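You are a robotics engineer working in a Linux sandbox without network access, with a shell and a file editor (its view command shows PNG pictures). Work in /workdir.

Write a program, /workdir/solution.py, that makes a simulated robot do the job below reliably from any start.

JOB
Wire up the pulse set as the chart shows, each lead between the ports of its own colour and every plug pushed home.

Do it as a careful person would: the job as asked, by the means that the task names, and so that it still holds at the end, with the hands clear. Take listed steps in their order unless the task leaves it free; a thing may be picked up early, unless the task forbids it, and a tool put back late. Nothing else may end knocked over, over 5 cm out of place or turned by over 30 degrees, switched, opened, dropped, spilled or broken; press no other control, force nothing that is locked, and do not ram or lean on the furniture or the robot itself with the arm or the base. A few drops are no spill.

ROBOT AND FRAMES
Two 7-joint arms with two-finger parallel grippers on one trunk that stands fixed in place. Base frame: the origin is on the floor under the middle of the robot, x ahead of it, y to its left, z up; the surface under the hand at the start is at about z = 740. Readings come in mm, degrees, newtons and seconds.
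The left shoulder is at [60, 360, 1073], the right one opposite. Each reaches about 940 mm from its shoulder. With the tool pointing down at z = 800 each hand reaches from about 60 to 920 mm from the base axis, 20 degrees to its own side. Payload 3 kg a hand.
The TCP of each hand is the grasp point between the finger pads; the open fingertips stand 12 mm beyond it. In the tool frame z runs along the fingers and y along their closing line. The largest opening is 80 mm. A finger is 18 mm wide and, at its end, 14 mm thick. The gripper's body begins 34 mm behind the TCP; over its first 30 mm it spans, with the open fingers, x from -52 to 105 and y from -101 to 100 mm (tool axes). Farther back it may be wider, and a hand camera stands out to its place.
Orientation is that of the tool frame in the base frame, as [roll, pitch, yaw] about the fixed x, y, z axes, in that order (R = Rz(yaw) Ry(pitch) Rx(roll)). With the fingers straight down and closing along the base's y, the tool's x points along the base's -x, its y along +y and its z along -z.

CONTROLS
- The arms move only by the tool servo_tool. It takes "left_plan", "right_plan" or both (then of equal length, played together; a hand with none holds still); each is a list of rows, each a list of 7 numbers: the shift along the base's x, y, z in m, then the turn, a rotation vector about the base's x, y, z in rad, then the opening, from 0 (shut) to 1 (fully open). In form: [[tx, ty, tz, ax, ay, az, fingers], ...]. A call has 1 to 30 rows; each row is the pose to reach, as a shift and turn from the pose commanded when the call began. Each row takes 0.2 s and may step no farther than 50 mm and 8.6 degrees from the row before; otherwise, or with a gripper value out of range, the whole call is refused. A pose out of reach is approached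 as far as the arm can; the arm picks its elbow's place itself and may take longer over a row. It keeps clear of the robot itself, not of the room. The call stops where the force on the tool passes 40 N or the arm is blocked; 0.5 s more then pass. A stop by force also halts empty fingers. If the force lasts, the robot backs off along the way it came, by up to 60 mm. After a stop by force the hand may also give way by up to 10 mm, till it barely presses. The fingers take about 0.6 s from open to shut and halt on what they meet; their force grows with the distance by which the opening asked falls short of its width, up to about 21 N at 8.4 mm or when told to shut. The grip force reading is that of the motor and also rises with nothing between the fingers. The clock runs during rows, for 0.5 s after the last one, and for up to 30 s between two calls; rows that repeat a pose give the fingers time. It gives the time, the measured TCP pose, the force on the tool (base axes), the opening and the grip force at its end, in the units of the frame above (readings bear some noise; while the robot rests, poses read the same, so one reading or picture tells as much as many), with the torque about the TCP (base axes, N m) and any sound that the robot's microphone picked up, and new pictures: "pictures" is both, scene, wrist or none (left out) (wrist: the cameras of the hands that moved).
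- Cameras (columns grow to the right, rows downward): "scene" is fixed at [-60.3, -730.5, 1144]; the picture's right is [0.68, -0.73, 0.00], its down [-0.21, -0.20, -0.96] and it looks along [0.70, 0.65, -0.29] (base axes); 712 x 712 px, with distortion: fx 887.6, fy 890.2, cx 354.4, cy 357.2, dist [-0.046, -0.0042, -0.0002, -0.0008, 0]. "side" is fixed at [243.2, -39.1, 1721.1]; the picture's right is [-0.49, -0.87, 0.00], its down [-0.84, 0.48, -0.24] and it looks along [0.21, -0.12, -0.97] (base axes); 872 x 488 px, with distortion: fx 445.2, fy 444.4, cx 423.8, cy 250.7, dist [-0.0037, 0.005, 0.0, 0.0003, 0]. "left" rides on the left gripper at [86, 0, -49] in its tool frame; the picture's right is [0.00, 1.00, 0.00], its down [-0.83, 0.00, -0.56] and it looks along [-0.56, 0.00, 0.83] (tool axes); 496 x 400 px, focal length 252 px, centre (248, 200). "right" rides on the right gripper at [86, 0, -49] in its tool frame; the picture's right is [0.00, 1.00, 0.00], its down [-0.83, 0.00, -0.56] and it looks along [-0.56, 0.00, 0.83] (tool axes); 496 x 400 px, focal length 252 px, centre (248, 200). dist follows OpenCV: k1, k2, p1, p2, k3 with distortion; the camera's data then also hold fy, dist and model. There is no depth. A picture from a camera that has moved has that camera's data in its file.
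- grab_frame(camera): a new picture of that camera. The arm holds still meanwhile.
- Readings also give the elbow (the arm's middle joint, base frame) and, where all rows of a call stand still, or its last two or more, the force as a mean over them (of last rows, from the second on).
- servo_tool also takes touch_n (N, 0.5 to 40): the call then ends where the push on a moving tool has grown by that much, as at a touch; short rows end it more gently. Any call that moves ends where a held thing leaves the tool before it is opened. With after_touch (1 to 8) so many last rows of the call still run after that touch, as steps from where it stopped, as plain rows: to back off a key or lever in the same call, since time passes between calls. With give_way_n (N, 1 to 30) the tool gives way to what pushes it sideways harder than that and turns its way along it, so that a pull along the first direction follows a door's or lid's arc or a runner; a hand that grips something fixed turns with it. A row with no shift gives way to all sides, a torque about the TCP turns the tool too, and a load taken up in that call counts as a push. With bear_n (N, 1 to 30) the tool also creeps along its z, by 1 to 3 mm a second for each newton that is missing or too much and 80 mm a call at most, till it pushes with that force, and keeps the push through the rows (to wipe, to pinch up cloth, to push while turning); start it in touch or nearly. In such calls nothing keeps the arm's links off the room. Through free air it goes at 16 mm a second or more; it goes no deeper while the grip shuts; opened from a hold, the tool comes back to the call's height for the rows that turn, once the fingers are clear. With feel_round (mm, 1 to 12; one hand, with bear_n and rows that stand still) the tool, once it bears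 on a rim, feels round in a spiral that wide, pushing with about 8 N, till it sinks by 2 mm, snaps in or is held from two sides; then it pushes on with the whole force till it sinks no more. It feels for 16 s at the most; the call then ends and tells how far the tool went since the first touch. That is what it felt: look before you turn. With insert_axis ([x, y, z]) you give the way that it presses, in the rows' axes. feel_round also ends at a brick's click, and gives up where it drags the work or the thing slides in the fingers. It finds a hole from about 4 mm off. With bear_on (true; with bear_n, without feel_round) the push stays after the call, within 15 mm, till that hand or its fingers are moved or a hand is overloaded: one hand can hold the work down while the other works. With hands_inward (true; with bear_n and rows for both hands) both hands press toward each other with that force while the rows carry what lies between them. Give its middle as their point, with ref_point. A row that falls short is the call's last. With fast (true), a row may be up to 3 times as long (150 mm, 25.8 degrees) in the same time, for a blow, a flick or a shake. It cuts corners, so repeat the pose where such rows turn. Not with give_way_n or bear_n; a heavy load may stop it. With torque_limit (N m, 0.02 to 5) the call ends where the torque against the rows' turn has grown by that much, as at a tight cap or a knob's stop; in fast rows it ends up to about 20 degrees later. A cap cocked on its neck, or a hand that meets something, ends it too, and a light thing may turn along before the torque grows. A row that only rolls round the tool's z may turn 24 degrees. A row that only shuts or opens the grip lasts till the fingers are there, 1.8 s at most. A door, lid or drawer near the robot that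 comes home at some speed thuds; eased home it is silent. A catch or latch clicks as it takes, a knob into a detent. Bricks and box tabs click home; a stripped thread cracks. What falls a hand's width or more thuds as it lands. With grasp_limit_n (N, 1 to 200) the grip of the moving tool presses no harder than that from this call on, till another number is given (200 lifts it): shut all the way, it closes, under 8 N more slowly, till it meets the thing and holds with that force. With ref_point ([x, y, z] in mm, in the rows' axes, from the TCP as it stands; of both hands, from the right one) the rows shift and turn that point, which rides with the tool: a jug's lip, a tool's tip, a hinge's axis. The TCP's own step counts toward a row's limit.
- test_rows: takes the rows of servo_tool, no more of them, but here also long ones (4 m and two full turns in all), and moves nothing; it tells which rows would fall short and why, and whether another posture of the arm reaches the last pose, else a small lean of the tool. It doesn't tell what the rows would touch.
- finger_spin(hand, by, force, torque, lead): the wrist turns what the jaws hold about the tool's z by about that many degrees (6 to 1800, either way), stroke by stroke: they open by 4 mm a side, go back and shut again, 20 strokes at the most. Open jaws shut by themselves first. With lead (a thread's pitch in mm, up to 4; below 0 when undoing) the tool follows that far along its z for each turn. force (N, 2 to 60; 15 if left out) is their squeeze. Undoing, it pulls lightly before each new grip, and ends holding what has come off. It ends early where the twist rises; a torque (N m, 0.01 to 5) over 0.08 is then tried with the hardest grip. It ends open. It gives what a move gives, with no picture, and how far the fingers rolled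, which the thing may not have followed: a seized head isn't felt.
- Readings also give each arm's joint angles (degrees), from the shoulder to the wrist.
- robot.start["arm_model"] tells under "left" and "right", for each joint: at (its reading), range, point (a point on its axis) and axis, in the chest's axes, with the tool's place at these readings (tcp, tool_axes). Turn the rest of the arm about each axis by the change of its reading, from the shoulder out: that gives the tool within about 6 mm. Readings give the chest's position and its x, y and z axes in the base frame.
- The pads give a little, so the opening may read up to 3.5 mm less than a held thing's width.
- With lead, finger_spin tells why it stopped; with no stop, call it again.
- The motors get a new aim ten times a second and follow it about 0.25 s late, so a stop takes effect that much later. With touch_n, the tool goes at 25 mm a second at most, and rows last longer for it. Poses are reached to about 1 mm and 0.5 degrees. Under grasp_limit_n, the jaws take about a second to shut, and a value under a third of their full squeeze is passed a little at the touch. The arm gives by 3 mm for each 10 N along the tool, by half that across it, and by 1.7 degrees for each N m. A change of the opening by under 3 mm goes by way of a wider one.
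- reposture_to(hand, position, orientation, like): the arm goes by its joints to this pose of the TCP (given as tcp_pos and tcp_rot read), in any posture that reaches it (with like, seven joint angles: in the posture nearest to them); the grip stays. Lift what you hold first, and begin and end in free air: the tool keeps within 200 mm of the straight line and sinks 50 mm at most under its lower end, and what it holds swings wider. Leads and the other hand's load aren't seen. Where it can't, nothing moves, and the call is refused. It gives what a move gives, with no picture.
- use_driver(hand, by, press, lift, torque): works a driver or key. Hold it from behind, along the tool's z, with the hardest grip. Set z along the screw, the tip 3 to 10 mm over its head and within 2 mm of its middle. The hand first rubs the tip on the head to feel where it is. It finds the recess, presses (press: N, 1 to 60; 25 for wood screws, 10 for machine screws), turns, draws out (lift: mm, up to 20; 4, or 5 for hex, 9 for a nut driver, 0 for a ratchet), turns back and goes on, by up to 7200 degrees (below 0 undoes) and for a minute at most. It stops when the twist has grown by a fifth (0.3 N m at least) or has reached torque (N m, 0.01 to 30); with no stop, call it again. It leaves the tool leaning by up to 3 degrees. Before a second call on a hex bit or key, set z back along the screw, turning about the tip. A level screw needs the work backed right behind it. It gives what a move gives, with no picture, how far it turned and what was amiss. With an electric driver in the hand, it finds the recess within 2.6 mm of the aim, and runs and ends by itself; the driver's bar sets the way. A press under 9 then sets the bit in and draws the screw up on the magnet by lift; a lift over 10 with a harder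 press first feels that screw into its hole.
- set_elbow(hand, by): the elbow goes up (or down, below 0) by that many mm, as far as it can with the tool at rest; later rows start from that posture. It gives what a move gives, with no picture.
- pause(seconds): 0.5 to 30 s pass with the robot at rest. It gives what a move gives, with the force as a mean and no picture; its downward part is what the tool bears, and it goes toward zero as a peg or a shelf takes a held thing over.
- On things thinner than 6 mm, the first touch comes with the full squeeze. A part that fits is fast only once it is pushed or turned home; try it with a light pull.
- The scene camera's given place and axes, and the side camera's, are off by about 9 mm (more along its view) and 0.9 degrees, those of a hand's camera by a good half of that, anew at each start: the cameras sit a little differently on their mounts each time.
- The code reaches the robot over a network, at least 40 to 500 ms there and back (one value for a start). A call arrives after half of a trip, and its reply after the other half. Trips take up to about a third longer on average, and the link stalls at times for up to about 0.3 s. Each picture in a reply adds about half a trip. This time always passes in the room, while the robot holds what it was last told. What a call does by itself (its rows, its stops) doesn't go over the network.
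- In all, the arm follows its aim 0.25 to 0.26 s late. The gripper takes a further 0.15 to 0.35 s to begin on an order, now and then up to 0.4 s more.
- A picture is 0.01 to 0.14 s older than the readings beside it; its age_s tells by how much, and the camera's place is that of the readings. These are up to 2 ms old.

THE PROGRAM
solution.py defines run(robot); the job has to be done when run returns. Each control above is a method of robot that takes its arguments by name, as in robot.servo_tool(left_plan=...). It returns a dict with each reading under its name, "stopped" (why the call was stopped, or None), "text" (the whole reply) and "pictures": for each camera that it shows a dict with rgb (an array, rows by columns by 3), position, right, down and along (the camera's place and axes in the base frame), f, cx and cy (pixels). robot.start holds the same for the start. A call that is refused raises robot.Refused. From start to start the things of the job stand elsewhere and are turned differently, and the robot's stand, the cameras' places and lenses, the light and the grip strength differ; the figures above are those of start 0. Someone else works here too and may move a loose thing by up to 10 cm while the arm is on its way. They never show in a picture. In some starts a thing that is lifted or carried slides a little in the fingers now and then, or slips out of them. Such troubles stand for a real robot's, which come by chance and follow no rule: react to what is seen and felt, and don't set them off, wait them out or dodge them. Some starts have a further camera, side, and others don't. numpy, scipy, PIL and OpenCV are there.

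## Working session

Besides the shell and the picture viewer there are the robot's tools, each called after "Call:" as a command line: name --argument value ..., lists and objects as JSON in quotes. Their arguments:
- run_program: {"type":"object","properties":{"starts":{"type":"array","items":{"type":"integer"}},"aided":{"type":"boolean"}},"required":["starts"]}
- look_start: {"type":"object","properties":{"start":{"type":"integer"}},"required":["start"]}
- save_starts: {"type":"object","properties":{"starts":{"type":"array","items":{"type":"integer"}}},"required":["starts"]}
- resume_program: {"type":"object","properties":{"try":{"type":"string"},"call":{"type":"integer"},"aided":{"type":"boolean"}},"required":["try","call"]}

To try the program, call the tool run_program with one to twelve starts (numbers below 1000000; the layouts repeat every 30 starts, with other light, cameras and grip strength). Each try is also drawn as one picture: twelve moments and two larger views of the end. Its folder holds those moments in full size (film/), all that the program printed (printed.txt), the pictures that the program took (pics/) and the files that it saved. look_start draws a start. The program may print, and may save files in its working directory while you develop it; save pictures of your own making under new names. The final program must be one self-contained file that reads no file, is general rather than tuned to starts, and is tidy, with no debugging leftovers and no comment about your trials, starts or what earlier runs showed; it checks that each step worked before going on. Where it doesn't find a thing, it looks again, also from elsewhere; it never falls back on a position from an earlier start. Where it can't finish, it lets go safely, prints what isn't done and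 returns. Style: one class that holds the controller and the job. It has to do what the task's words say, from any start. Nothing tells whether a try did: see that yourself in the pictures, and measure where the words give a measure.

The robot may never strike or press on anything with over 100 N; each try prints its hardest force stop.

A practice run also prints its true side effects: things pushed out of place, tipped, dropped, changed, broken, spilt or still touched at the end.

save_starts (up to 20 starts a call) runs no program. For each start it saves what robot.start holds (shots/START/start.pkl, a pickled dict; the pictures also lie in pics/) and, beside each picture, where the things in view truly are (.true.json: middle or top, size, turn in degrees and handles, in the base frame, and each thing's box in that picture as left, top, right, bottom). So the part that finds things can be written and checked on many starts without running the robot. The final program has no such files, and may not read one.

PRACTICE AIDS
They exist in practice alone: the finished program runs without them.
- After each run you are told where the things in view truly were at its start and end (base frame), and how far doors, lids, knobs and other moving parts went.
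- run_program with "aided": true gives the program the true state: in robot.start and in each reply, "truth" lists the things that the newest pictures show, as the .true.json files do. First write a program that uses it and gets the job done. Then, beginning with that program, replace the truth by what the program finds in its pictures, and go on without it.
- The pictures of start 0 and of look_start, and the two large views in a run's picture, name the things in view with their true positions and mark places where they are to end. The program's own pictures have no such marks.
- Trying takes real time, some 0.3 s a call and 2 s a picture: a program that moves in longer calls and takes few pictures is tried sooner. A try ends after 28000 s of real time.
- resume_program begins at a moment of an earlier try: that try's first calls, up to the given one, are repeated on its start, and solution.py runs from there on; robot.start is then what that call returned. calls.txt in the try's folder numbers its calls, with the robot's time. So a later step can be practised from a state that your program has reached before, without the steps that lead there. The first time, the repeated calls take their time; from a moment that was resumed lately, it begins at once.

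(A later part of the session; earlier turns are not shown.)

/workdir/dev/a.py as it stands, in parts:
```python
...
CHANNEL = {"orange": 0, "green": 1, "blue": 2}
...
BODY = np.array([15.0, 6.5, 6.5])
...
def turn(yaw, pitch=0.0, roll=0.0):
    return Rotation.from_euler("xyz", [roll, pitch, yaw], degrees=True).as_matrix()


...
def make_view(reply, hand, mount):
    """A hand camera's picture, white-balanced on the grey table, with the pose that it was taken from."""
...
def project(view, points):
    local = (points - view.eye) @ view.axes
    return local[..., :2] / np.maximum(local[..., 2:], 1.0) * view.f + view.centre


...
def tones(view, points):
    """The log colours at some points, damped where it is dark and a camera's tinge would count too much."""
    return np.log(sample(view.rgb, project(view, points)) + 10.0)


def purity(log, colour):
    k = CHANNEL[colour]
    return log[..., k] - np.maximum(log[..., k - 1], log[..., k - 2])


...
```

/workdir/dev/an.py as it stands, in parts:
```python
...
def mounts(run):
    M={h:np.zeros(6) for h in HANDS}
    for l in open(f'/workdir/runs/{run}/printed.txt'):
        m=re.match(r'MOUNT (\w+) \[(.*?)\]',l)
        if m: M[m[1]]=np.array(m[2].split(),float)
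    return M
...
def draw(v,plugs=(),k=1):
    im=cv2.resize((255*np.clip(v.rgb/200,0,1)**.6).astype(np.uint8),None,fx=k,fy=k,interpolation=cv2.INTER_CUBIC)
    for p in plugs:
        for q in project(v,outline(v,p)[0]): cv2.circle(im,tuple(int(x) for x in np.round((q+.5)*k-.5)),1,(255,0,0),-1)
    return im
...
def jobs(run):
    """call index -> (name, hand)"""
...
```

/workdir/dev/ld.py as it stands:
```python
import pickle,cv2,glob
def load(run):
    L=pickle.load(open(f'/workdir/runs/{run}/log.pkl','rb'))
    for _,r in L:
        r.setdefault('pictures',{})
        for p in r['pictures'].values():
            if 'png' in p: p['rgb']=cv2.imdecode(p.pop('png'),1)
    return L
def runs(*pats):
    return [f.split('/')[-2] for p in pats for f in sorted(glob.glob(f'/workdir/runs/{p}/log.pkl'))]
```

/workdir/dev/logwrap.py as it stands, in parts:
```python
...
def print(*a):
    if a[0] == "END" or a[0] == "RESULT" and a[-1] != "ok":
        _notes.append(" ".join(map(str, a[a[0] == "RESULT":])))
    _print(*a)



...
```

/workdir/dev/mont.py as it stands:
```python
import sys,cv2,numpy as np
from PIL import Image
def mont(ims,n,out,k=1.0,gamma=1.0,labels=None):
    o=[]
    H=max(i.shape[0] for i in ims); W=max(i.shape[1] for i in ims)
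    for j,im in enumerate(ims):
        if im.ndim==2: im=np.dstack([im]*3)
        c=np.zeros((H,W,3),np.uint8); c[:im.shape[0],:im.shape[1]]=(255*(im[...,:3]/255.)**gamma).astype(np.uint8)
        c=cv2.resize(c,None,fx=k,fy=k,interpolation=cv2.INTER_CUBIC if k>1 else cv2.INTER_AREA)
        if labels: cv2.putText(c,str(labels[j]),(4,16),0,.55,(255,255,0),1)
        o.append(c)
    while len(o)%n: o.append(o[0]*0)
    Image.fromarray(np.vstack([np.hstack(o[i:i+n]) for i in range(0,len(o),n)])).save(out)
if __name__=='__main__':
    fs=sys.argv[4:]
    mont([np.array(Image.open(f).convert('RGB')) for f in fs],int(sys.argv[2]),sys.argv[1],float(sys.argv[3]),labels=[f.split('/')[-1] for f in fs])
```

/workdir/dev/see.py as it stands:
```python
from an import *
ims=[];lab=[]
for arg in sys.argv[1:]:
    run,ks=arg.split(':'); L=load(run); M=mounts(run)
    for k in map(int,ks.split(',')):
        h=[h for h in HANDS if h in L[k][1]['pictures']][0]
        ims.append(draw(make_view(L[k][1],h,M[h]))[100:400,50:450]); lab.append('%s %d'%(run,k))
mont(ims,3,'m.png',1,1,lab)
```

```bash
cd /workdir; ls runs | tail -15; d=runs/035_start3012; ls $d $d/film; grep -n "CONNECT\|RESULT" $d/printed.txt; awk '/CONNECT \(.black., .box.\)/{p=1} p' $d/printed.txt | cut -c1-210 | head -80
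```

```text
034_start46
034_start68
034_start98
035_start3006
035_start3007
035_start3009
035_start3010
035_start3012
035_start3013
035_start3014
035_start3015
035_start3017
035_start3018
035_start3020
035_start3021
runs/035_start3012:
calls.txt
film
film.png
log.pkl
pics
printed.txt
solution.py

runs/035_start3012/film:
00_0s.png
01_28s.png
02_70s.png
03_98s.png
04_126s.png
05_185s.png
06_237s.png
07_331s.png
08_412s.png
09_511s.png
10_713s.png
11_762s.png
28:CONNECT ('black', 'controller') left [610.  95. 746.] -8 [683.  48. 766.] -1
69:RESULT ('black', 'controller') ok
73:CONNECT ('green', 'controller') right [ 627. -140.  746.] -18 [680. -90. 766.] -2
110:RESULT ('green', 'controller') ok
113:CONNECT ('green', 'box') right [ 599. -228.  746.] -25 [ 735. -176.  766.] -9
156:RESULT ('green', 'box') ok
157:CONNECT ('orange', 'box') right [ 608. -290.  746.] 0 [ 695. -299.  766.] -11
198:RESULT ('orange', 'box') ok
201:CONNECT ('orange', 'controller') right [609. -39. 746.] 0 [681. -43. 766.] -1
223:RESULT ('orange', 'controller') something lay on the plug or beside it
229:CONNECT ('blue', 'controller') left [600.  -9. 746.] -2 [683.   2. 766.] -2
272:RESULT ('blue', 'controller') ok
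275:CONNECT ('blue', 'box') left [606. 240. 746.] -1 [711. 237. 766.] 39
318:RESULT ('blue', 'box') ok
320:CONNECT ('orange', 'controller') right [562. -39. 746.] -1 [682. -44. 766.] -1
365:RESULT ('orange', 'controller') ok
390:CONNECT ('black', 'box') left [627. 185. 746.] 16 [690. 132. 766.] 3
432:RESULT SHED [ 0.1  0.6 -0.9]
441:RESULT ('black', 'box') ok
CONNECT ('black', 'box') left [627. 185. 746.] 16 [690. 132. 766.] 3
   #246 sight_plug>look>move 661.6 l [609.4, 224.7, 817.6] [179.9, -0.3, -163.8] F [0.42, 0.18, -0.3] o 23.7 {'pictures': 'wrist'}
   #247 connect>pick>move 664.2 l [627.7, 182.6, 822.8] [-179.6, 5.8, -170.3] F [-0.1, 0.5, 0.4] o 23.7 
   #248 pick>look>move 666.6 l [631.6, 181.0, 788.8] [-179.6, 5.8, -170.3] F [0.22, 0.26, -0.19] o 23.7 {'pictures': 'wrist', 'touch_n': 4}
PLUG [628.2 181.5 746.5] 10.3 0.50 0.50 0.44 dz 0.1 pitch -0.2
   #249 pick>pinch>move 669.4 l [632.6, 182.2, 762.4] [-180.0, 6.1, -169.9] F [0.0, -0.2, 0.4] o 23.7 {'touch_n': 4}
   #250 pick>pinch>move 671.0 l [630.1, 182.2, 755.7] [-180.0, 6.1, -169.8] F [-0.5, 0.4, 0.4] o 23.7 {'touch_n': 4}
   #251 pick>pinch>move 672.3 l [630.1, 182.3, 755.7] [-180.0, 6.1, -169.9] F [0.04, 0.05, 0.48] o 12.6 
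   #252 pick>look>move 673.5 l [630.1, 182.2, 755.7] [-180.0, 6.1, -169.9] F [0.04, 0.38, 0.49] o 12.6 {'pictures': 'wrist'}
HELD [ 2.92 -0.    8.94] [3.15 0.33 8.92] 0.33
   #253 pick>rise>move 675.4 l [631.2, 182.9, 821.0] [-180.0, 6.1, -169.9] F [0.2, -0.9, -0.1] o 12.6 
   #254 sight_port>look>move 676.7 l [651.7, 169.5, 820.4] [179.8, -0.2, -177.2] F [-0.13, -0.38, -0.3] o 12.6 {'pictures': 'wrist'}
   #255 plug_in>line_up>move 679.4 l [634.3, 126.5, 820.1] [179.9, 6.2, -177.1] F [0.0, 0.1, 0.7] o 12.6 
   #256 line_up>look>move 682.2 l [636.2, 128.9, 774.0] [179.9, 6.1, -177.1] F [0.18, -0.08, -0.42] o 12.6 {'pictures': 'wrist', 'touch_n': 4}
RING [-0.7 -0.   0. ] (array([0.12, 0.02, 0.  ]), 3.0, 0.73)
   #257 plug_in>line_up>move 684.5 l [647.2, 128.6, 775.7] [-179.6, 5.9, -177.0] F [-0.1, 0.5, -0.4] o 12.6 
GAP [-19.8    0.12   0.46]
   #258 plug_in>line_up>move 686.2 l [656.8, 129.8, 775.6] [179.9, 6.1, -177.1] F [0.0, 0.0, -0.4] o 12.6 
GAP [-10.12   0.89   0.44]
   #259 plug_in>line_up>move 687.4 l [659.3, 128.3, 774.6] [179.9, 6.1, -177.1] F [-0.7, 0.6, -0.4] o 12.6 
GAP [-7.7  -0.74 -0.56]
   #260 plug_in>line_up>move 688.6 l [664.0, 128.9, 775.9] [179.9, 6.1, -177.0] F [-1.2, -0.6, -0.6] o 12.6 
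GAP [-2.98 -0.34  0.74]
   #261 plug_in>line_up>move 689.5 l [664.0, 128.8, 774.9] [179.9, 6.1, -177.1] F [-0.4, -0.5, 0.4] o 12.6 
GAP [-2.98 -0.48 -0.26]
   #262 plug_in>line_up>move 690.5 l [664.4, 129.9, 774.7] [-179.9, 5.4, -177.0] F [-0.3, -0.4, 0.0] o 12.6 
GAP [-2.64  0.6  -0.74]
   #263 plug_in>line_up>move 691.5 l [664.0, 129.5, 775.7] [179.9, 6.1, -177.0] F [0.2, 0.3, -1.0] o 12.6 
GAP [-2.95  0.26  0.54]
   #264 plug_in>push_home>move 693.6 l [670.3, 128.8, 774.9] [179.9, 6.0, -177.0] F [-4.7, 2.3, -0.1] o 12.6 
ENTER [ 3.29 -0.77 -0.3 ]
   #265 plug_in>push_home>move 696.2 l [674.5, 128.7, 775.4] [-179.7, 4.0, -177.0] F [-6.4, 0.84, 3.17] o 12.6 {'bear_n': 4.0}
PUSH 4.0 [ 7.15 -1.16 -0.59] sunk -0.3 dipped 2.1 
   #266 plug_in>push_home>move 698.8 l [676.8, 129.2, 775.5] [-179.7, 3.2, -176.9] F [-10.07, 1.83, 5.35] o 12.6 {'bear_n': 6.0}
        ! ['heard: snap']
PUSH 6.0 [ 9.33 -0.74 -0.8 ] sunk -0.4 dipped 3.0 SNAP
   #267 plug_in>push_home>move 701.1 l [679.1, 128.6, 775.7] [-179.7, 3.3, -177.0] F [-10.83, 0.8, 6.04] o 12.6 {'bear_n': 7.0}
   #268 connect>plug_in>move 702.5 l [679.1, 128.7, 775.7] [-179.7, 3.3, -177.0] F [-3.5, -1.3, 1.4] o 12.6 
   #269 let_go>release>move 703.6 l [679.6, 129.8, 774.9] [-179.8, 3.1, -177.0] F [-1.1, -0.37, 0.63] o 23.9 
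   #270 release>rise>move 705.2 l [678.7, 130.4, 819.2] [-179.7, 3.1, -177.0] F [0.0, 1.1, -1.6] o 24.0 
   #271 let_go>ease>move 712.9 l [680.3, 128.9, 987.9] [-179.7, 3.2, -177.0] F [0.1, 0.6, -0.9] o 23.9 {'touch_n': 2}
        ! ["stopped in row 28 (left hand): the force on the tool changed by as much as was asked; the commanded pose now lies on the row's line, as far along as the tool got"]
RESULT SHED [ 0.1  0.6 -0.9]
   #272 shed_lead>ease>move 717.4 l [675.4, 199.3, 926.7] [-179.8, 3.1, -177.1] F [0.6, -0.4, -0.1] o 79.9 {'touch_n': 2}
   #273 shed_lead>ease>move 720.9 l [676.0, 200.0, 987.4] [-179.8, 3.1, -177.1] F [0.5, 0.4, 0.0] o 79.9 {'touch_n': 2}
        ! ["stopped in row 14 (left hand): the force on the tool changed by as much as was asked; the commanded pose now lies on the row's line, as far along as the tool got"]
   #274 shed_lead>ease>move 725.4 l [672.7, 268.0, 926.8] [-179.7, 3.1, -177.1] F [0.5, 0.1, -0.2] o 79.9 {'touch_n': 2}
   #275 shed_lead>ease>move 728.9 l [673.0, 268.2, 988.5] [-179.8, 3.1, -177.1] F [0.7, -0.3, -1.5] o 79.9 {'touch_n': 2}
        ! ["stopped in row 15 (left hand): the force on the tool changed by as much as was asked; the commanded pose now lies on the row's line, as far along as the tool got"]
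   #276 shed_lead>ease>move 738.4 l [683.2, 58.7, 927.7] [-179.8, 3.1, -177.1] F [-0.2, 0.2, 0.8] o 79.9 {'touch_n': 2}
   #277 shed_lead>ease>move 742.2 l [683.4, 58.5, 1000.6] [-179.8, 3.1, -177.1] F [-0.3, 0.0, -1.5] o 79.9 {'touch_n': 2}
RESULT ('black', 'box') ok
   #278 look_over>look>move 744.1 l [633.1, 138.0, 890.0] [-179.8, -8.1, 179.8] F [-0.59, 0.09, -0.38] o 79.9 {'pictures': 'wrist'}
STOCK {} 8
   #279 look_over>look>move 748.0 l [624.9, -17.6, 890.7] [179.6, -8.0, 180.0] F [0.03, -0.27, 0.22] o 79.9 {'pictures': 'wrist'}
STOCK {} 8
   #280 use>park>move 753.9 l [420.2, 477.0, 959.0] [-179.6, 0.3, 179.9] F [0.9, 0.0, -0.4] o 79.9 
   #281 look_over>look>move 757.5 r [642.6, -186.0, 891.4] [-180.0, -8.0, 179.8] F [0.38, 0.49, 0.01] o 80.2 {'pictures': 'wrist'}
STOCK {} 8
   #282 run>park>move 762.4 r [419.5, -481.4, 959.4] [179.9, 0.0, -179.8] F [-0.5, -0.4, 1.7] o 80.2 
END 8 1
                                                                                                                                                                                                                  
('orange', 'controller') something lay on the plug or beside it; SHED [ 0.1  0.6 -0.9]; END 8 1
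```

```bash
cd /workdir/dev; cat an.py; ls
```

```text
import sys,re
exec(open('/workdir/dev/a.py').read())
from ld import *
from mont import mont
np.set_printoptions(suppress=True,linewidth=200,legacy='1.25')
BOX={'black':'battery pack','blue':'blue palm pad','orange':'orange palm pad','green':'tone speaker'}
def mounts(run):
    M={h:np.zeros(6) for h in HANDS}
    for l in open(f'/workdir/runs/{run}/printed.txt'):
        m=re.match(r'MOUNT (\w+) \[(.*?)\]',l)
        if m: M[m[1]]=np.array(m[2].split(),float)
    return M
def true_plugs(truth,colour):
    return [SimpleNamespace(colour=colour,pos=np.array(t["centre"])-heading(t["yaw"]+90)*(PIN[colour]/2-6),yaw=wrap(t["yaw"]+90),rot=turn(t['yaw']+90),tilt=t['tilt'],raw=t) for t in truth or [] if t['name']==colour+' plug']
def true_port(truth,name):
    n='pulse controller' if name[1]=='controller' else BOX[name[0]]
    for t in truth or []:
        if t['name']==n:
            yaw=t['yaw']+90; f=np.array(t['centre'])-heading(yaw)*t['size'][1]/2
            if name[1]=='controller': f+=heading(yaw+90)*(69-46*COLOURS.index(name[0]))
            return SimpleNamespace(pos=at_height(f,PORT_Z),yaw=wrap(yaw))
def draw(v,plugs=(),k=1):
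    im=cv2.resize((255*np.clip(v.rgb/200,0,1)**.6).astype(np.uint8),None,fx=k,fy=k,interpolation=cv2.INTER_CUBIC)
    for p in plugs:
        for q in project(v,outline(v,p)[0]): cv2.circle(im,tuple(int(x) for x in np.round((q+.5)*k-.5)),1,(255,0,0),-1)
    return im
def crop(v,pos,plugs=(),k=3,s=45):
    c=np.round(project(v,pos)).astype(int); im=np.pad(draw(v,plugs,k),((s*k,s*k),(s*k,s*k),(0,0)))
    c=np.clip(c,0,[495,399])
    return im[c[1]*k:(c[1]+2*s)*k,c[0]*k:(c[0]+2*s)*k].copy()
def jobs(run):
    """call index -> (name, hand)"""
    out={};cur=None
    for l in open(f'/workdir/runs/{run}/printed.txt'):
        m=re.match(r"CONNECT \('(\w+)', '(\w+)'\) (\w+)",l)
        if m: cur=((m[1],m[2]),m[3])
        m=re.match(r'\s+#(\d+)',l)
        if m: out[int(m[1])]=cur
    return out
a.py
a_025.py
a_031.py
an.py
an1.py
an10.py
an11.py
an12.py
an13.py
an14.py
an2.py
an3.py
an4.py
an5.py
an6.py
an7.py
an8.py
an9.py
b.py
b_017.py
b_025.py
b_031.py
base.py
e0.py
e1.py
faults.py
geo.py
j1.py
lay.py
lay0.png
lay1.png
ld.py
lint.py
logwrap.py
m.png
mk.sh
mkf.sh
mont.py
ov.py
ov_scene0.png
ov_scene1.png
ov_side0.png
ov_side1.png
p1.py
p2.py
p3.py
picks.pkl
rings
see.py
slide.pkl
solution_017.py
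sub.py
summ.py
t_b2.py
t_b3.py
t_b4.py
t_black.py
t_cal.py
t_close.py
t_feat.py
t_feat2.py
t_full.py
t_names.py
t_names2.py
t_names3.py
t_plug.py
t_port.py
t_ring.py
t_ring2.py
v1.py
v2.py
z.png
z.py
z2.py
```

```bash
cd /workdir/dev; OMP_NUM_THREADS=1 python3 see.py 035_start3012:246,248,252,254,256,278; sed -n 275,392p ../runs/035_start3012/printed.txt | cut -c1-170 | grep -v GAP | head -130
```

```text
CONNECT ('blue', 'box') left [606. 240. 746.] -1 [711. 237. 766.] 39
   #177 sight_plug>look>move 467.2 l [601.4, 286.7, 817.8] [-179.8, 0.0, 179.2] F [0.21, 0.32, -0.23] o 23.4 {'pictures': 'wrist'}
   #178 connect>pick>move 468.9 l [607.3, 241.2, 820.4] [179.9, 5.7, 179.2] F [-0.4, -0.1, 0.9] o 23.4 
   #179 pick>look>move 471.2 l [608.9, 239.5, 790.7] [179.9, 5.7, 179.2] F [-0.26, 0.05, 0.09] o 23.4 {'pictures': 'wrist', 'touch_n': 4}
PLUG [606.2 240.7 746.5] -0.7 0.69 0.70 0.71 dz 1.2 pitch 0.7
   #180 pick>pinch>move 474.4 l [608.9, 239.7, 763.1] [179.7, 6.3, 179.2] F [-0.5, 0.1, 0.5] o 23.4 {'touch_n': 4}
   #181 pick>pinch>move 476.2 l [609.5, 242.2, 756.2] [-179.9, 6.1, 179.8] F [-0.4, -0.4, 0.4] o 23.4 {'touch_n': 4}
   #182 pick>pinch>move 477.6 l [610.5, 241.7, 756.3] [-179.9, 6.1, 179.8] F [-0.01, -0.04, 0.17] o 12.1 
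   #183 pick>look>move 478.7 l [610.5, 241.7, 756.3] [-179.9, 6.1, 179.8] F [0.14, -0.13, 0.08] o 12.1 {'pictures': 'wrist'}
HELD [ 5.34 -0.    9.29] [5.2  0.19 9.3 ] 0.65
   #184 pick>rise>move 480.6 l [609.1, 242.5, 820.9] [-179.9, 6.1, 179.8] F [0.8, 0.2, -0.4] o 12.1 
   #185 sight_port>look>move 482.7 l [658.3, 245.3, 819.4] [180.0, -0.1, -141.7] F [0.3, 0.16, -0.42] o 12.1 {'pictures': 'wrist'}
   #186 plug_in>line_up>move 485.4 l [667.0, 202.2, 819.5] [179.9, 5.9, -142.1] F [1.1, 0.5, 0.2] o 12.1 
   #187 line_up>look>move 488.2 l [668.9, 202.8, 776.3] [-179.8, 6.0, -141.8] F [-0.01, -0.13, 0.01] o 12.1 {'pictures': 'wrist', 'touch_n': 4}
RING [-0.9 -0.1  0. ] (array([-0.82,  0.35,  0.  ]), 38.0, 1.0)
   #188 plug_in>line_up>move 490.3 l [677.5, 209.4, 776.3] [-179.8, 6.0, -141.8] F [0.2, 0.1, -0.1] o 12.1 
   #189 plug_in>line_up>move 491.9 l [683.2, 215.9, 775.5] [179.8, 5.9, -142.3] F [-0.1, 0.7, 0.2] o 12.1 
   #190 plug_in>line_up>move 493.1 l [685.4, 217.6, 774.9] [179.9, 5.9, -141.7] F [0.3, -0.5, -0.4] o 12.1 
   #191 plug_in>line_up>move 494.3 l [687.6, 219.7, 776.2] [-179.7, 6.2, -142.2] F [-0.1, 0.2, -1.0] o 12.1 
   #192 plug_in>line_up>move 495.2 l [689.8, 219.5, 776.3] [179.9, 6.0, -141.7] F [0.2, -0.3, 0.1] o 12.1 
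   #193 plug_in>line_up>move 496.2 l [689.0, 219.9, 776.2] [179.9, 5.9, -141.7] F [-0.4, 0.8, -0.7] o 12.1 
   #194 plug_in>push_home>move 498.4 l [693.2, 223.2, 775.4] [179.9, 6.0, -142.3] F [-0.7, -0.4, 0.9] o 12.1 
ENTER [ 2.15 -0.07 -0.39]
   #195 plug_in>push_home>move 500.9 l [696.1, 225.3, 776.3] [179.8, 4.0, -142.1] F [-3.06, 0.3, 3.52] o 12.1 {'bear_n': 4.0}
PUSH 4.0 [ 5.38 -0.1  -0.35] sunk -0.7 dipped 2.3 
   #196 plug_in>push_home>move 503.5 l [697.7, 226.6, 776.3] [179.8, 4.0, -142.1] F [-5.74, -0.98, 5.22] o 12.1 {'bear_n': 6.0}
PUSH 6.0 [ 7.44 -0.06 -0.35] sunk -0.7 dipped 2.5 
   #197 plug_in>push_home>move 506.2 l [699.8, 227.8, 776.4] [180.0, 3.7, -142.1] F [-9.11, -2.32, 6.8] o 12.1 {'bear_n': 7.5}
PUSH 7.5 [ 9.77 -0.45 -0.38] sunk -0.8 dipped 2.7 
   #198 plug_in>push_home>move 508.8 l [703.3, 230.2, 776.1] [180.0, 3.7, -142.1] F [-8.87, -2.08, 7.97] o 12.1 {'bear_n': 8.5}
        ! ['heard: snap']
PUSH 8.5 [14.01 -0.72 -0.68] sunk -0.5 dipped 2.7 SNAP
   #199 plug_in>push_home>move 511.2 l [704.7, 231.0, 776.3] [180.0, 3.7, -142.1] F [-10.48, -4.76, 8.84] o 12.1 {'bear_n': 9.5}
   #200 connect>plug_in>move 512.8 l [704.5, 231.4, 776.4] [-179.9, 3.7, -142.3] F [-2.5, -4.1, 2.1] o 12.1 
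   #201 let_go>release>move 514.7 l [704.5, 231.4, 776.3] [-179.9, 3.8, -142.3] F [0.12, -0.26, 0.09] o 24.2 
   #202 release>rise>move 516.1 l [705.0, 233.3, 819.2] [-179.9, 3.8, -142.3] F [0.8, -0.3, 0.1] o 24.2 
   #203 let_go>ease>move 524.1 l [705.3, 233.4, 999.8] [-179.9, 3.8, -142.3] F [-0.3, 0.6, -0.6] o 24.2 {'touch_n': 2}
RESULT ('blue', 'box') ok
   #204 use>park>move 527.5 l [419.3, 480.9, 960.7] [179.8, 0.0, 179.9] F [0.1, -1.8, 1.2] o 80.1 
CONNECT ('orange', 'controller') right [562. -39. 746.] -1 [682. -44. 766.] -1
   #205 sight_plug>look>move 532.0 r [555.3, 4.8, 821.2] [179.8, 0.2, 179.0] F [0.41, 0.38, -0.01] o 23.9 {'pictures': 'wrist'}
   #206 connect>pick>move 533.7 r [561.6, -36.6, 821.7] [179.9, 5.8, -178.2] F [0.2, 0.3, -0.7] o 23.9 
   #207 pick>look>move 536.1 r [562.3, -36.4, 786.4] [179.9, 5.7, -178.2] F [0.07, 0.15, -0.09] o 23.9 {'pictures': 'wrist', 'touch_n': 4}
PLUG [560.3 -37.3 746.5] 1.1 0.64 0.67 0.67 dz 1.7 pitch 2.5
   #208 pick>pinch>move 538.7 r [563.4, -38.0, 763.0] [-179.9, 6.2, -179.2] F [-0.3, -0.2, -0.1] o 23.9 {'touch_n': 4}
   #209 pick>pinch>move 540.5 r [564.0, -35.4, 756.4] [-179.9, 6.1, -178.7] F [0.1, 0.6, -0.3] o 23.9 {'touch_n': 4}
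   #210 pick>pinch>move 541.8 r [564.0, -35.4, 756.4] [-179.9, 6.1, -178.7] F [-0.08, -0.05, -0.18] o 12.2 
   #211 pick>look>move 543.0 r [564.0, -35.4, 756.4] [-179.9, 6.2, -178.7] F [0.07, 0.08, -0.23] o 12.2 {'pictures': 'wrist'}
HELD [ 4.81 -0.    9.44] [3.98 0.15 9.53] 0.65
   #212 pick>rise>move 544.9 r [565.7, -35.0, 821.0] [-179.9, 6.2, -178.7] F [-0.1, -0.3, -0.5] o 12.2 
   #213 sight_port>look>move 546.8 r [646.0, -5.0, 819.9] [179.9, -0.2, 178.8] F [0.28, -0.05, -0.51] o 12.2 {'pictures': 'wrist'}
   #214 plug_in>line_up>move 549.6 r [625.6, -44.3, 820.8] [179.9, 5.9, 179.3] F [-0.3, 1.5, -0.3] o 12.2 
   #215 line_up>look>move 552.4 r [625.7, -45.3, 773.9] [-179.9, 6.3, 179.4] F [-0.03, -0.07, -0.2] o 12.2 {'pictures': 'wrist', 'touch_n': 4}
RING [0.8 1.  0. ] (array([0.57, 0.67, 0.  ]), -0.7, 0.98)
   #216 plug_in>line_up>move 554.9 r [642.9, -44.3, 776.5] [179.9, 5.9, 179.3] F [0.7, 0.6, -0.8] o 12.2 
   #217 plug_in>line_up>move 556.2 r [647.6, -45.4, 776.7] [179.9, 5.9, 179.3] F [-0.4, 0.5, -0.2] o 12.2 
   #218 plug_in>line_up>move 557.6 r [653.2, -43.5, 776.2] [-179.9, 6.2, 179.4] F [-0.5, 0.3, 0.7] o 12.2 
   #219 plug_in>line_up>move 558.5 r [654.9, -44.7, 776.1] [179.9, 5.8, 179.3] F [0.3, -0.1, 0.2] o 12.2 
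   #220 plug_in>line_up>move 559.6 r [655.3, -43.9, 775.7] [-179.9, 6.3, 179.4] F [-0.7, -0.6, -1.1] o 12.2 
   #221 plug_in>line_up>move 560.6 r [657.1, -45.0, 775.8] [179.9, 5.8, 179.3] F [0.0, -0.9, -0.7] o 12.2 
   #222 plug_in>line_up>move 561.5 r [656.3, -44.4, 776.0] [179.9, 5.8, 179.4] F [0.5, -0.5, -0.2] o 12.2 
   #223 plug_in>push_home>move 563.7 r [661.9, -44.7, 775.0] [-179.9, 6.2, 179.4] F [-3.1, 1.2, 0.2] o 12.2 
ENTER [ 2.71 -0.11 -0.8 ]
   #224 plug_in>push_home>move 566.5 r [666.0, -44.7, 776.4] [-179.5, 3.1, 179.5] F [-3.39, -0.89, 3.99] o 12.2 {'bear_n': 4.0}
PUSH 4.0 [ 6.24 -0.1  -0.8 ] sunk -0.7 dipped 3.3 
   #225 plug_in>push_home>move 569.2 r [667.4, -44.7, 776.3] [-179.4, 2.9, 179.4] F [-8.72, -1.94, 5.84] o 12.2 {'bear_n': 6.0}
PUSH 6.0 [ 7.61 -0.15 -0.98] sunk -0.6 dipped 3.5 
   #226 plug_in>push_home>move 572.0 r [671.0, -44.8, 776.4] [-179.6, 2.7, 179.3] F [-10.01, -2.0, 6.79] o 12.2 {'bear_n': 7.5}
PUSH 7.5 [11.17 -0.21 -0.97] sunk -0.7 dipped 3.8 
   #227 plug_in>push_home>move 574.8 r [672.8, -44.8, 776.2] [-179.6, 2.6, 179.3] F [-13.46, -2.99, 8.19] o 12.2 {'bear_n': 8.5}
        ! ['heard: snap']
PUSH 8.5 [12.95 -0.19 -1.22] sunk -0.5 dipped 3.9 SNAP
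   #228 plug_in>push_home>move 577.4 r [677.9, -44.4, 775.8] [-179.6, 2.8, 179.4] F [-10.55, -1.96, 8.67] o 12.2 {'bear_n': 9.5}
   #229 connect>plug_in>move 578.9 r [677.9, -44.5, 775.9] [-179.7, 2.7, 179.5] F [0.3, 2.9, 1.4] o 12.2 
   #230 let_go>release>move 580.3 r [677.6, -45.4, 775.0] [-179.5, 2.1, 179.5] F [-0.1, 0.93, 0.7] o 24.0 
   #231 release>rise>move 581.6 r [676.7, -47.2, 820.4] [-179.5, 2.1, 179.5] F [0.2, -0.5, 0.9] o 24.0 
   #232 let_go>ease>move 589.6 r [679.1, -45.1, 998.9] [-179.5, 2.1, 179.5] F [0.2, 0.7, 0.4] o 24.0 {'touch_n': 2}
RESULT ('orange', 'controller') ok
   #233 search>look>move 591.8 r [648.6, -102.3, 892.6] [179.8, -7.8, -160.2] F [0.05, 0.08, -0.5] o 80.2 {'pictures': 'wrist'}
STOCK {'bla': [(627, 183, 15, 0.42), (746, -216, 168, 0.31)]} 8
   #234 search>look>move 598.0 r [654.6, -288.9, 890.8] [-179.8, -8.0, -160.2] F [0.04, -0.31, 0.36] o 80.2 {'pictures': 'wrist'}
STOCK {'bla': [(627, 183, 15, 0.42), (746, -216, 168, 0.31)]} 8
   #235 search>look>move 603.2 r [557.1, -99.3, 888.6] [179.9, -8.3, -159.8] F [0.06, 0.53, 0.02] o 80.2 {'pictures': 'wrist'}
STOCK {'bla': [(627, 183, 15, 0.42), (528, 123, -125, 0.32), (746, -216, 168, 0.31)]} 8
   #236 search>look>move 608.2 r [558.0, -289.5, 889.0] [180.0, -8.0, -159.9] F [0.02, -0.5, -0.18] o 80.2 {'pictures': 'wrist'}
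STOCK {'bla': [(627, 183, 15, 0.42), (528, 123, -125, 0.32), (746, -216, 168, 0.31)]} 8
   #237 search>look>move 612.9 r [705.1, -100.5, 891.9] [180.0, -8.0, -159.9] F [0.21, 0.25, -0.06] o 80.2 {'pictures': 'wrist'}
STOCK {'bla': [(627, 183, 15, 0.42), (528, 123, -125, 0.32)]} 8
   #238 search>look>move 619.4 r [707.5, -291.1, 888.9] [179.9, -8.0, -160.3] F [0.1, -0.36, 0.24] o 80.2 {'pictures': 'wrist'}
STOCK {'bla': [(627, 183, 15, 0.42), (528, 123, -125, 0.32)]} 8
   #239 search>look>move 625.7 r [660.6, 21.9, 838.4] [-179.7, -7.8, -159.9] F [-0.21, 0.24, -0.1] o 80.2 {'pictures': 'wrist'}
STOCK {'bla': [(627, 183, 15, 0.42), (528, 123, -125, 0.32)]} 8
   #240 search>look>move 631.8 r [664.6, -110.2, 840.8] [-180.0, -8.0, -159.9] F [0.06, -0.61, -0.33] o 80.2 {'pictures': 'wrist'}
STOCK {'bla': [(627, 183, 15, 0.42), (528, 123, -125, 0.32)]} 8
   #241 search>look>move 637.7 r [664.7, -239.1, 839.3] [179.9, -7.9, -160.4] F [0.0, -0.33, 0.22] o 80.2 {'pictures': 'wrist'}
STOCK {'bla': [(627, 183, 15, 0.42), (528, 123, -125, 0.32)]} 8
   #242 search>look>move 642.7 r [661.1, -370.7, 840.8] [179.9, -7.8, -159.8] F [0.23, -0.15, 0.25] o 80.2 {'pictures': 'wrist'}
STOCK {'bla': [(627, 183, 15, 0.42), (528, 123, -125, 0.32)]} 8
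   #243 search>look>move 649.1 r [605.7, 19.7, 837.7] [180.0, -8.0, -159.9] F [0.37, 0.66, -0.09] o 80.2 {'pictures': 'wrist'}
STOCK {'bla': [(627, 185, 16, 0.8)]} 8
   #244 park>rise>move 653.8 r [605.0, 19.4, 892.3] [180.0, -8.0, -159.9] F [0.3, 0.3, 0.2] o 80.2 
   #245 use>park>move 658.2 r [417.6, -478.4, 960.9] [179.8, -0.2, 180.0] F [-0.1, -0.2, 0.4] o 80.2 
CONNECT ('black', 'box') left [627. 185. 746.] 16 [690. 132. 766.] 3
   #246 sight_plug>look>move 661.6 l [609.4, 224.7, 817.6] [179.9, -0.3, -163.8] F [0.42, 0.18, -0.3] o 23.7 {'pictures': 'wrist'}
   #247 connect>pick>move 664.2 l [627.7, 182.6, 822.8] [-179.6, 5.8, -170.3] F [-0.1, 0.5, 0.4] o 23.7 
```

View /workdir/dev/m.png

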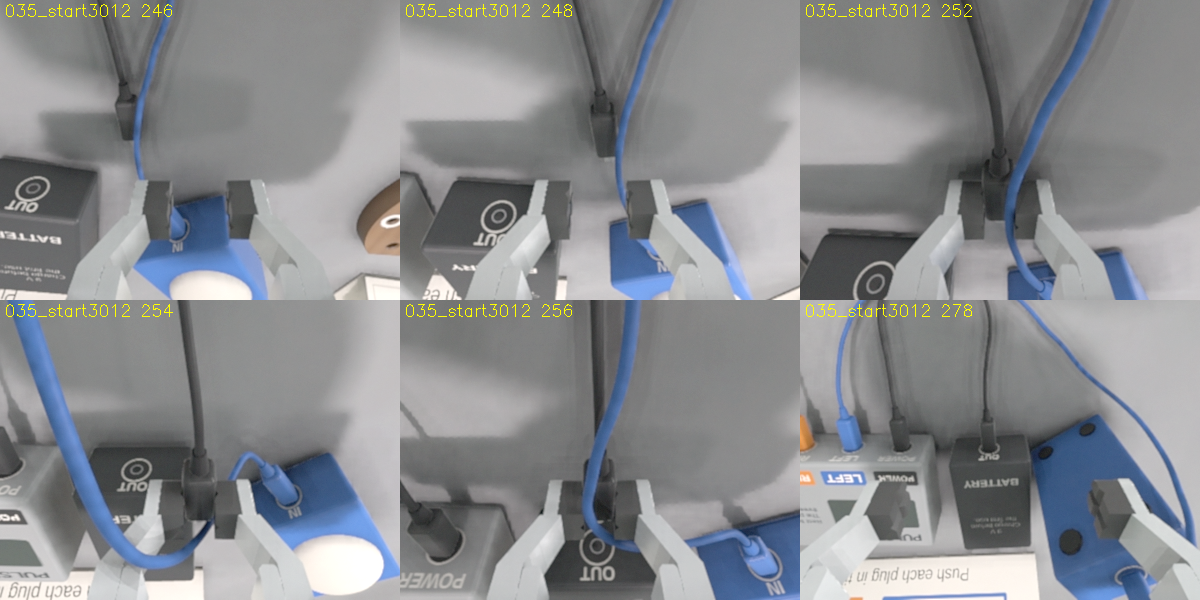

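View /workdir/runs/035_start3012/film/10_713s.png

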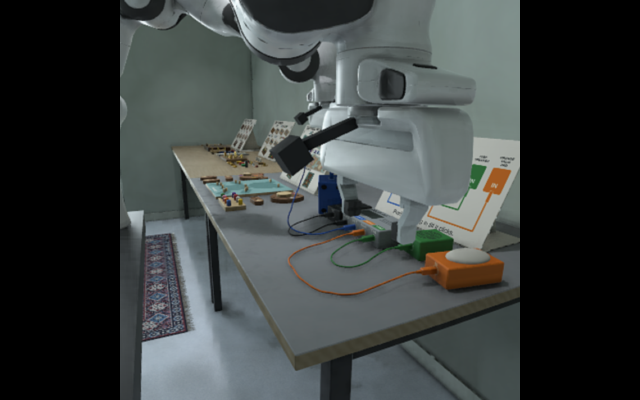

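```bash
cd /workdir; grep -n "STOCK\|CONNECT" runs/035_start3012/printed.txt | cut -c1-260 | head -24; cat dev/ld.py dev/mont.py; ls runs | wc -l; du -sh runs; df -h . | tail -1
```

```text
12:STOCK {'blu': [(600, -8, -1, 0.65)], 'ora': [(609, -39, 0, 0.7)], 'gre': [(598, -230, -18, 0.74), (627, -140, -18, 0.56)]} 5
14:STOCK {'bla': [(746, -216, 168, 0.31)], 'blu': [(600, -8, -1, 0.65)], 'ora': [(609, -39, 0, 0.7), (610, -289, 0, 0.56)], 'gre': [(627, -140, -18, 0.7), (598, -228, -18, 0.68)]} 6
23:STOCK {'bla': [(625, 186, -8, 0.73), (610, 92, -15, 0.4), (746, -216, 168, 0.31)], 'blu': [(606, 239, -2, 0.67), (601, -9, -1, 0.67)], 'ora': [(609, -41, -2, 0.64), (610, -289, 0, 0.56)], 'gre': [(627, -140, -18, 0.7), (598, -228, -18, 0.68)]} 8
25:STOCK {'bla': [(625, 186, -9, 0.66), (610, 92, -15, 0.4), (746, -216, 168, 0.31)], 'blu': [(601, -9, -1, 0.67), (606, 240, -1, 0.64)], 'ora': [(609, -41, -2, 0.64), (610, -289, 0, 0.56)], 'gre': [(627, -140, -18, 0.7), (598, -228, -18, 0.68)]} 8
27:STOCK {'bla': [(624, 187, -8, 0.68), (610, 95, -8, 0.54), (746, -216, 168, 0.31)], 'blu': [(606, 241, 0, 0.68), (601, -8, -1, 0.64)], 'ora': [(610, -41, -1, 0.65), (610, -289, 0, 0.56)], 'gre': [(627, -140, -18, 0.7), (598, -228, -18, 0.68)]} 8
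28:CONNECT ('black', 'controller') left [610.  95. 746.] -8 [683.  48. 766.] -1
71:STOCK {'bla': [(627, 184, 14, 0.39), (746, -216, 168, 0.31)], 'blu': [(606, 240, -2, 0.7), (601, -9, -3, 0.69)], 'ora': [(610, -41, 0, 0.63), (610, -289, 0, 0.56)], 'gre': [(627, -140, -18, 0.7), (598, -228, -18, 0.68)]} 8
73:CONNECT ('green', 'controller') right [ 627. -140.  746.] -18 [680. -90. 766.] -2
112:STOCK {'bla': [(627, 184, 14, 0.39), (746, -216, 168, 0.31)], 'blu': [(600, -8, -2, 0.7), (606, 240, -2, 0.7)], 'ora': [(609, -39, 0, 0.68), (608, -290, 0, 0.57)], 'gre': [(599, -228, -25, 0.55)]} 8
113:CONNECT ('green', 'box') right [ 599. -228.  746.] -25 [ 735. -176.  766.] -9
157:CONNECT ('orange', 'box') right [ 608. -290.  746.] 0 [ 695. -299.  766.] -11
200:STOCK {'bla': [(627, 184, 14, 0.39), (746, -216, 168, 0.31)], 'blu': [(606, 240, -2, 0.7), (600, -8, -1, 0.69)], 'ora': [(609, -39, 0, 0.68)]} 8
201:CONNECT ('orange', 'controller') right [609. -39. 746.] 0 [681. -43. 766.] -1
227:STOCK {'bla': [(627, 184, 14, 0.39), (746, -216, 168, 0.31)], 'blu': [(606, 240, -2, 0.7), (600, -9, -2, 0.62)], 'ora': [(561, -38, 1, 0.52)]} 8
229:CONNECT ('blue', 'controller') left [600.  -9. 746.] -2 [683.   2. 766.] -2
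274:STOCK {'bla': [(627, 183, 15, 0.42), (746, -216, 168, 0.31)], 'blu': [(606, 240, -1, 0.69)], 'ora': [(562, -39, -1, 0.65)]} 8
275:CONNECT ('blue', 'box') left [606. 240. 746.] -1 [711. 237. 766.] 39
320:CONNECT ('orange', 'controller') right [562. -39. 746.] -1 [682. -44. 766.] -1
367:STOCK {'bla': [(627, 183, 15, 0.42), (746, -216, 168, 0.31)]} 8
369:STOCK {'bla': [(627, 183, 15, 0.42), (746, -216, 168, 0.31)]} 8
371:STOCK {'bla': [(627, 183, 15, 0.42), (528, 123, -125, 0.32), (746, -216, 168, 0.31)]} 8
373:STOCK {'bla': [(627, 183, 15, 0.42), (528, 123, -125, 0.32), (746, -216, 168, 0.31)]} 8
375:STOCK {'bla': [(627, 183, 15, 0.42), (528, 123, -125, 0.32)]} 8
377:STOCK {'bla': [(627, 183, 15, 0.42), (528, 123, -125, 0.32)]} 8
import pickle,cv2,glob
def load(run):
    L=pickle.load(open(f'/workdir/runs/{run}/log.pkl','rb'))
    for _,r in L:
        r.setdefault('pictures',{})
        for p in r['pictures'].values():
            if 'png' in p: p['rgb']=cv2.imdecode(p.pop('png'),1)
    return L
def runs(*pats):
    return [f.split('/')[-2] for p in pats for f in sorted(glob.glob(f'/workdir/runs/{p}/log.pkl'))]
import sys,cv2,numpy as np
from PIL import Image
def mont(ims,n,out,k=1.0,gamma=1.0,labels=None):
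    o=[]
    H=max(i.shape[0] for i in ims); W=max(i.shape[1] for i in ims)
    for j,im in enumerate(ims):
        if im.ndim==2: im=np.dstack([im]*3)
        c=np.zeros((H,W,3),np.uint8); c[:im.shape[0],:im.shape[1]]=(255*(im[...,:3]/255.)**gamma).astype(np.uint8)
        c=cv2.resize(c,None,fx=k,fy=k,interpolation=cv2.INTER_CUBIC if k>1 else cv2.INTER_AREA)
        if labels: cv2.putText(c,str(labels[j]),(4,16),0,.55,(255,255,0),1)
        o.append(c)
    while len(o)%n: o.append(o[0]*0)
    Image.fromarray(np.vstack([np.hstack(o[i:i+n]) for i in range(0,len(o),n)])).save(out)
if __name__=='__main__':
    fs=sys.argv[4:]
    mont([np.array(Image.open(f).convert('RGB')) for f in fs],int(sys.argv[2]),sys.argv[1],float(sys.argv[3]),labels=[f.split('/')[-1] for f in fs])
101
3.6G	runs
/dev/vda        252G  5.3G   76G   7% /
```

```bash
cd /workdir/dev; cat > an15.py <<'E'
from an import *
import pickle
out=[]
for run in runs('02[5-9]*','03*'):
    try: L=load(run)
    except Exception as e: print(run,e); continue
    M=mounts(run); J=jobs(run)
    for k,(tag,r) in enumerate(L):
        if k and tag.endswith('pick>look>move') and L[k-1][0].endswith('pinch>move') and J.get(k):
            name,h=J[k]
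            if r[h+'_opening']<9: continue
            v=make_view(r,h,M[h]); v.rgb=v.rgb.astype(np.float16); v.log=None
            v.rgb=v.rgb[200:380,180:316].copy(); v.centre=v.centre-[180,200]
            out.append((run,k,name,r[h+'_opening'],v))
print(len(out)); pickle.dump(out,open('grips.pkl','wb'))
E
OMP_NUM_THREADS=1 python3 an15.py; ls ../runs | tr '\n' ' '
```

```text
413
003_start0 004_start0 005_start0 006_start0 006_start7 007_start0 007_start3 007_start4 007_start7 008_start0 009_start0 010_start0 011_start3 012_start0 013_start3 014_start0 015_start3 016_start7 017_start0 017_start7 018_start0 019_start0 020_start0 021_start0 022_start1 022_start2 022_start3 022_start4 022_start5 022_start6 023_start10 023_start11 023_start12 023_start13 023_start14 023_start4 023_start8 023_start9 024_start13 024_start4 025_start10 025_start11 025_start12 025_start14 025_start15 025_start16 025_start8 025_start9 026_start2 027_start4 028_start17 028_start20 029_start18 029_start19 029_start21 029_start22 029_start23 029_start24 029_start25 029_start26 029_start27 029_start28 029_start29 030_start0 030_start1 030_start2 030_start3 030_start7 030_start8 031_start1009 031_start131 031_start2026 031_start253 031_start38 031_start5021 031_start64 031_start90002 032_start8 033_start8 034_start3000 034_start3001 034_start3002 034_start3003 034_start3005 034_start3006 034_start41 034_start46 034_start68 034_start98 035_start3006 035_start3007 035_start3009 035_start3010 035_start3012 035_start3013 035_start3014 035_start3015 035_start3017 035_start3018 035_start3020 035_start3021 
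```

```bash
cd /workdir/dev; cat > an16.py <<'E'
from an import *
import pickle
G=pickle.load(open('grips.pkl','rb'))
res=[]
def pts(v,local): return v.pos+np.array(local,float)@v.rot.T
top=list(product(range(-8,14),np.arange(-4.5,4.6,1),[2.5]))
pads=list(product([9],[*range(-17,-7),*range(8,18)],range(-6,10)))
for run,k,name,w,v in G:
    v.rgb=v.rgb.astype(np.float32)
    c=name[0]
    lt,lp=tones(v,pts(v,top)),tones(v,pts(v,pads))
    f=lambda log:np.any([purity(log,o)>0.25 for o in CHANNEL if o!=c],axis=0).mean()
    dark=((purity(lt,c)<0.12)&(lt.max(1)<np.median(lt.max(1)))).mean() if c in CHANNEL else 0
    own=(purity(lp,c)>0.25).mean() if c in CHANNEL else 0
    res.append((f(lt),f(lp),dark,own))
res=np.array(res)
sel=[]
for j,n in enumerate(('top foreign','pad foreign','top dark','pad own')):
    o=np.argsort(-res[:,j])[:6]; print(n,[(G[i][0],G[i][1],G[i][2][0],round(res[i,j],2)) for i in o]); sel+=list(o)
ims=[]
for i in sel:
    v=G[i][4]; im=draw(v,(),2)
    for P in (top,pads):
        q=project(v,pts(v,P)); 
        for a in q[[0,-1]]: cv2.circle(im,tuple(int(x*2) for x in a),1,(255,0,0),-1)
    ims.append(im[60:300])
mont(ims,6,'m.png',.8,1,[G[i][0][2:].replace('start','')+' '+str(G[i][1]) for i in sel])
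E
OMP_NUM_THREADS=1 python3 an16.py
```

```text
top foreign [('025_start8', 204, 'blue', 0.36), ('031_start38', 205, 'blue', 0.35), ('035_start3012', 252, 'black', 0.26), ('029_start19', 183, 'black', 0.06), ('029_start22', 158, 'black', 0.06), ('034_start3003', 174, 'black', 0.04)]
pad foreign [('031_start38', 205, 'blue', 0.06), ('025_start8', 204, 'blue', 0.04), ('035_start3012', 252, 'black', 0.03), ('035_start3015', 106, 'orange', 0.0), ('035_start3015', 134, 'green', 0.0), ('035_start3015', 159, 'orange', 0.0)]
top dark [('029_start21', 210, 'blue', 0.2), ('025_start10', 76, 'orange', 0.2), ('035_start3006', 188, 'orange', 0.19), ('025_start15', 179, 'blue', 0.19), ('025_start14', 182, 'orange', 0.19), ('025_start10', 102, 'blue', 0.18)]
pad own [('029_start26', 182, 'orange', 0.08), ('031_start131', 259, 'orange', 0.08), ('031_start2026', 164, 'orange', 0.08), ('031_start131', 180, 'orange', 0.08), ('029_start29', 180, 'orange', 0.06), ('029_start27', 126, 'orange', 0.06)]
```

View /workdir/dev/m.png

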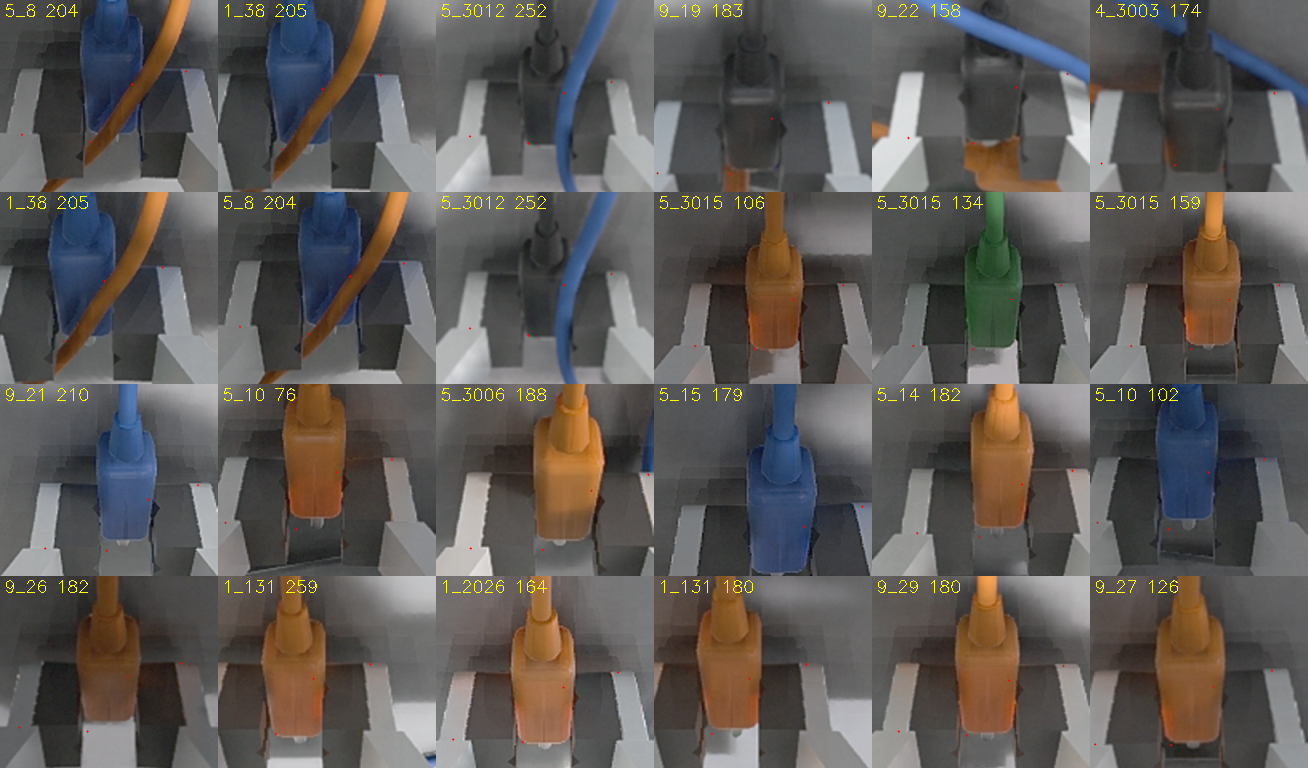

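```bash
cd /workdir/dev; cat > an16.py <<'E'
from an import *
import pickle
G=pickle.load(open('grips.pkl','rb'))
H={}
for run in {g[0] for g in G}:
    k=None;yaw=None
    for l in open(f'/workdir/runs/{run}/printed.txt'):
        m=re.match(r'\s+#(\d+)',l)
        if m:k=int(m[1])
        m=re.match(r'PLUG \[(.*?)\] (\S+)',l)
        if m: P=(np.array(m[1].split(),float),float(m[2]))
        m=re.match(r'HELD \[(.*?)\] \[(.*?)\]',l)
        if m: H[run,k]=(np.array(m[2].split(),float),P[1])
res=[];K=[]
top=np.array(list(product(range(-8,14),range(-4,5),[BODY[2]])))
for run,k,name,w,v in G:
    if (run,k) not in H: continue
    v.rgb=v.rgb.astype(np.float32); c=name[0]
    pos,yaw=H[run,k]
    lt=tones(v,v.pos+v.rot@pos+top@turn(yaw).T)
    f=np.any([purity(lt,o)>0.25 for o in CHANNEL if o!=c],axis=0).mean()
    dark=((purity(lt,c)<0.12)&(lt.max(1)<np.median(lt.max(1)))).mean() if c in CHANNEL else 0
    res.append((f,dark)); K.append((run,k,c))
res=np.array(res); print(len(res))
for j in range(2):
    o=np.argsort(-res[:,j])[:8]; print([(*K[i],round(res[i,j],2)) for i in o])
E
OMP_NUM_THREADS=1 python3 an16.py; cat e1.py; sed -n 1,5p ../runs/035_start3012/calls.txt; sed -n 266,273p ../runs/035_start3012/calls.txt | cut -c1-150
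```

```text
413
[('031_start38', 205, 'blue', 0.34), ('025_start8', 204, 'blue', 0.33), ('035_start3012', 252, 'black', 0.29), ('034_start3003', 174, 'black', 0.01), ('035_start3015', 106, 'orange', 0.0), ('035_start3015', 134, 'green', 0.0), ('035_start3015', 159, 'orange', 0.0), ('035_start3015', 186, 'blue', 0.0)]
[('031_start38', 205, 'blue', 0.1), ('025_start8', 204, 'blue', 0.07), ('025_start15', 179, 'blue', 0.04), ('035_start3006', 106, 'green', 0.01), ('034_start3003', 121, 'green', 0.01), ('035_start3006', 188, 'orange', 0.01), ('035_start3015', 106, 'orange', 0.0), ('035_start3015', 134, 'green', 0.0)]


def run(robot):
    job = PulseSet(robot)
    job.hand = min(HANDS, key=lambda h: robot.start[h + "_tcp_pos"][2])
    job.opening = 24
    try:
        job.let_go()
    except RuntimeError as e:
        print(e)
    job.look()
1 3.2 s servo_tool
2 6.2 s servo_tool
3 9.8 s servo_tool
4 13.8 s servo_tool
5 17.5 s servo_tool
266 698.8 s servo_tool
267 701.1 s servo_tool
268 702.5 s servo_tool
269 703.6 s servo_tool
270 705.2 s servo_tool
271 712.9 s servo_tool
272 717.4 s servo_tool
273 720.9 s servo_tool
```

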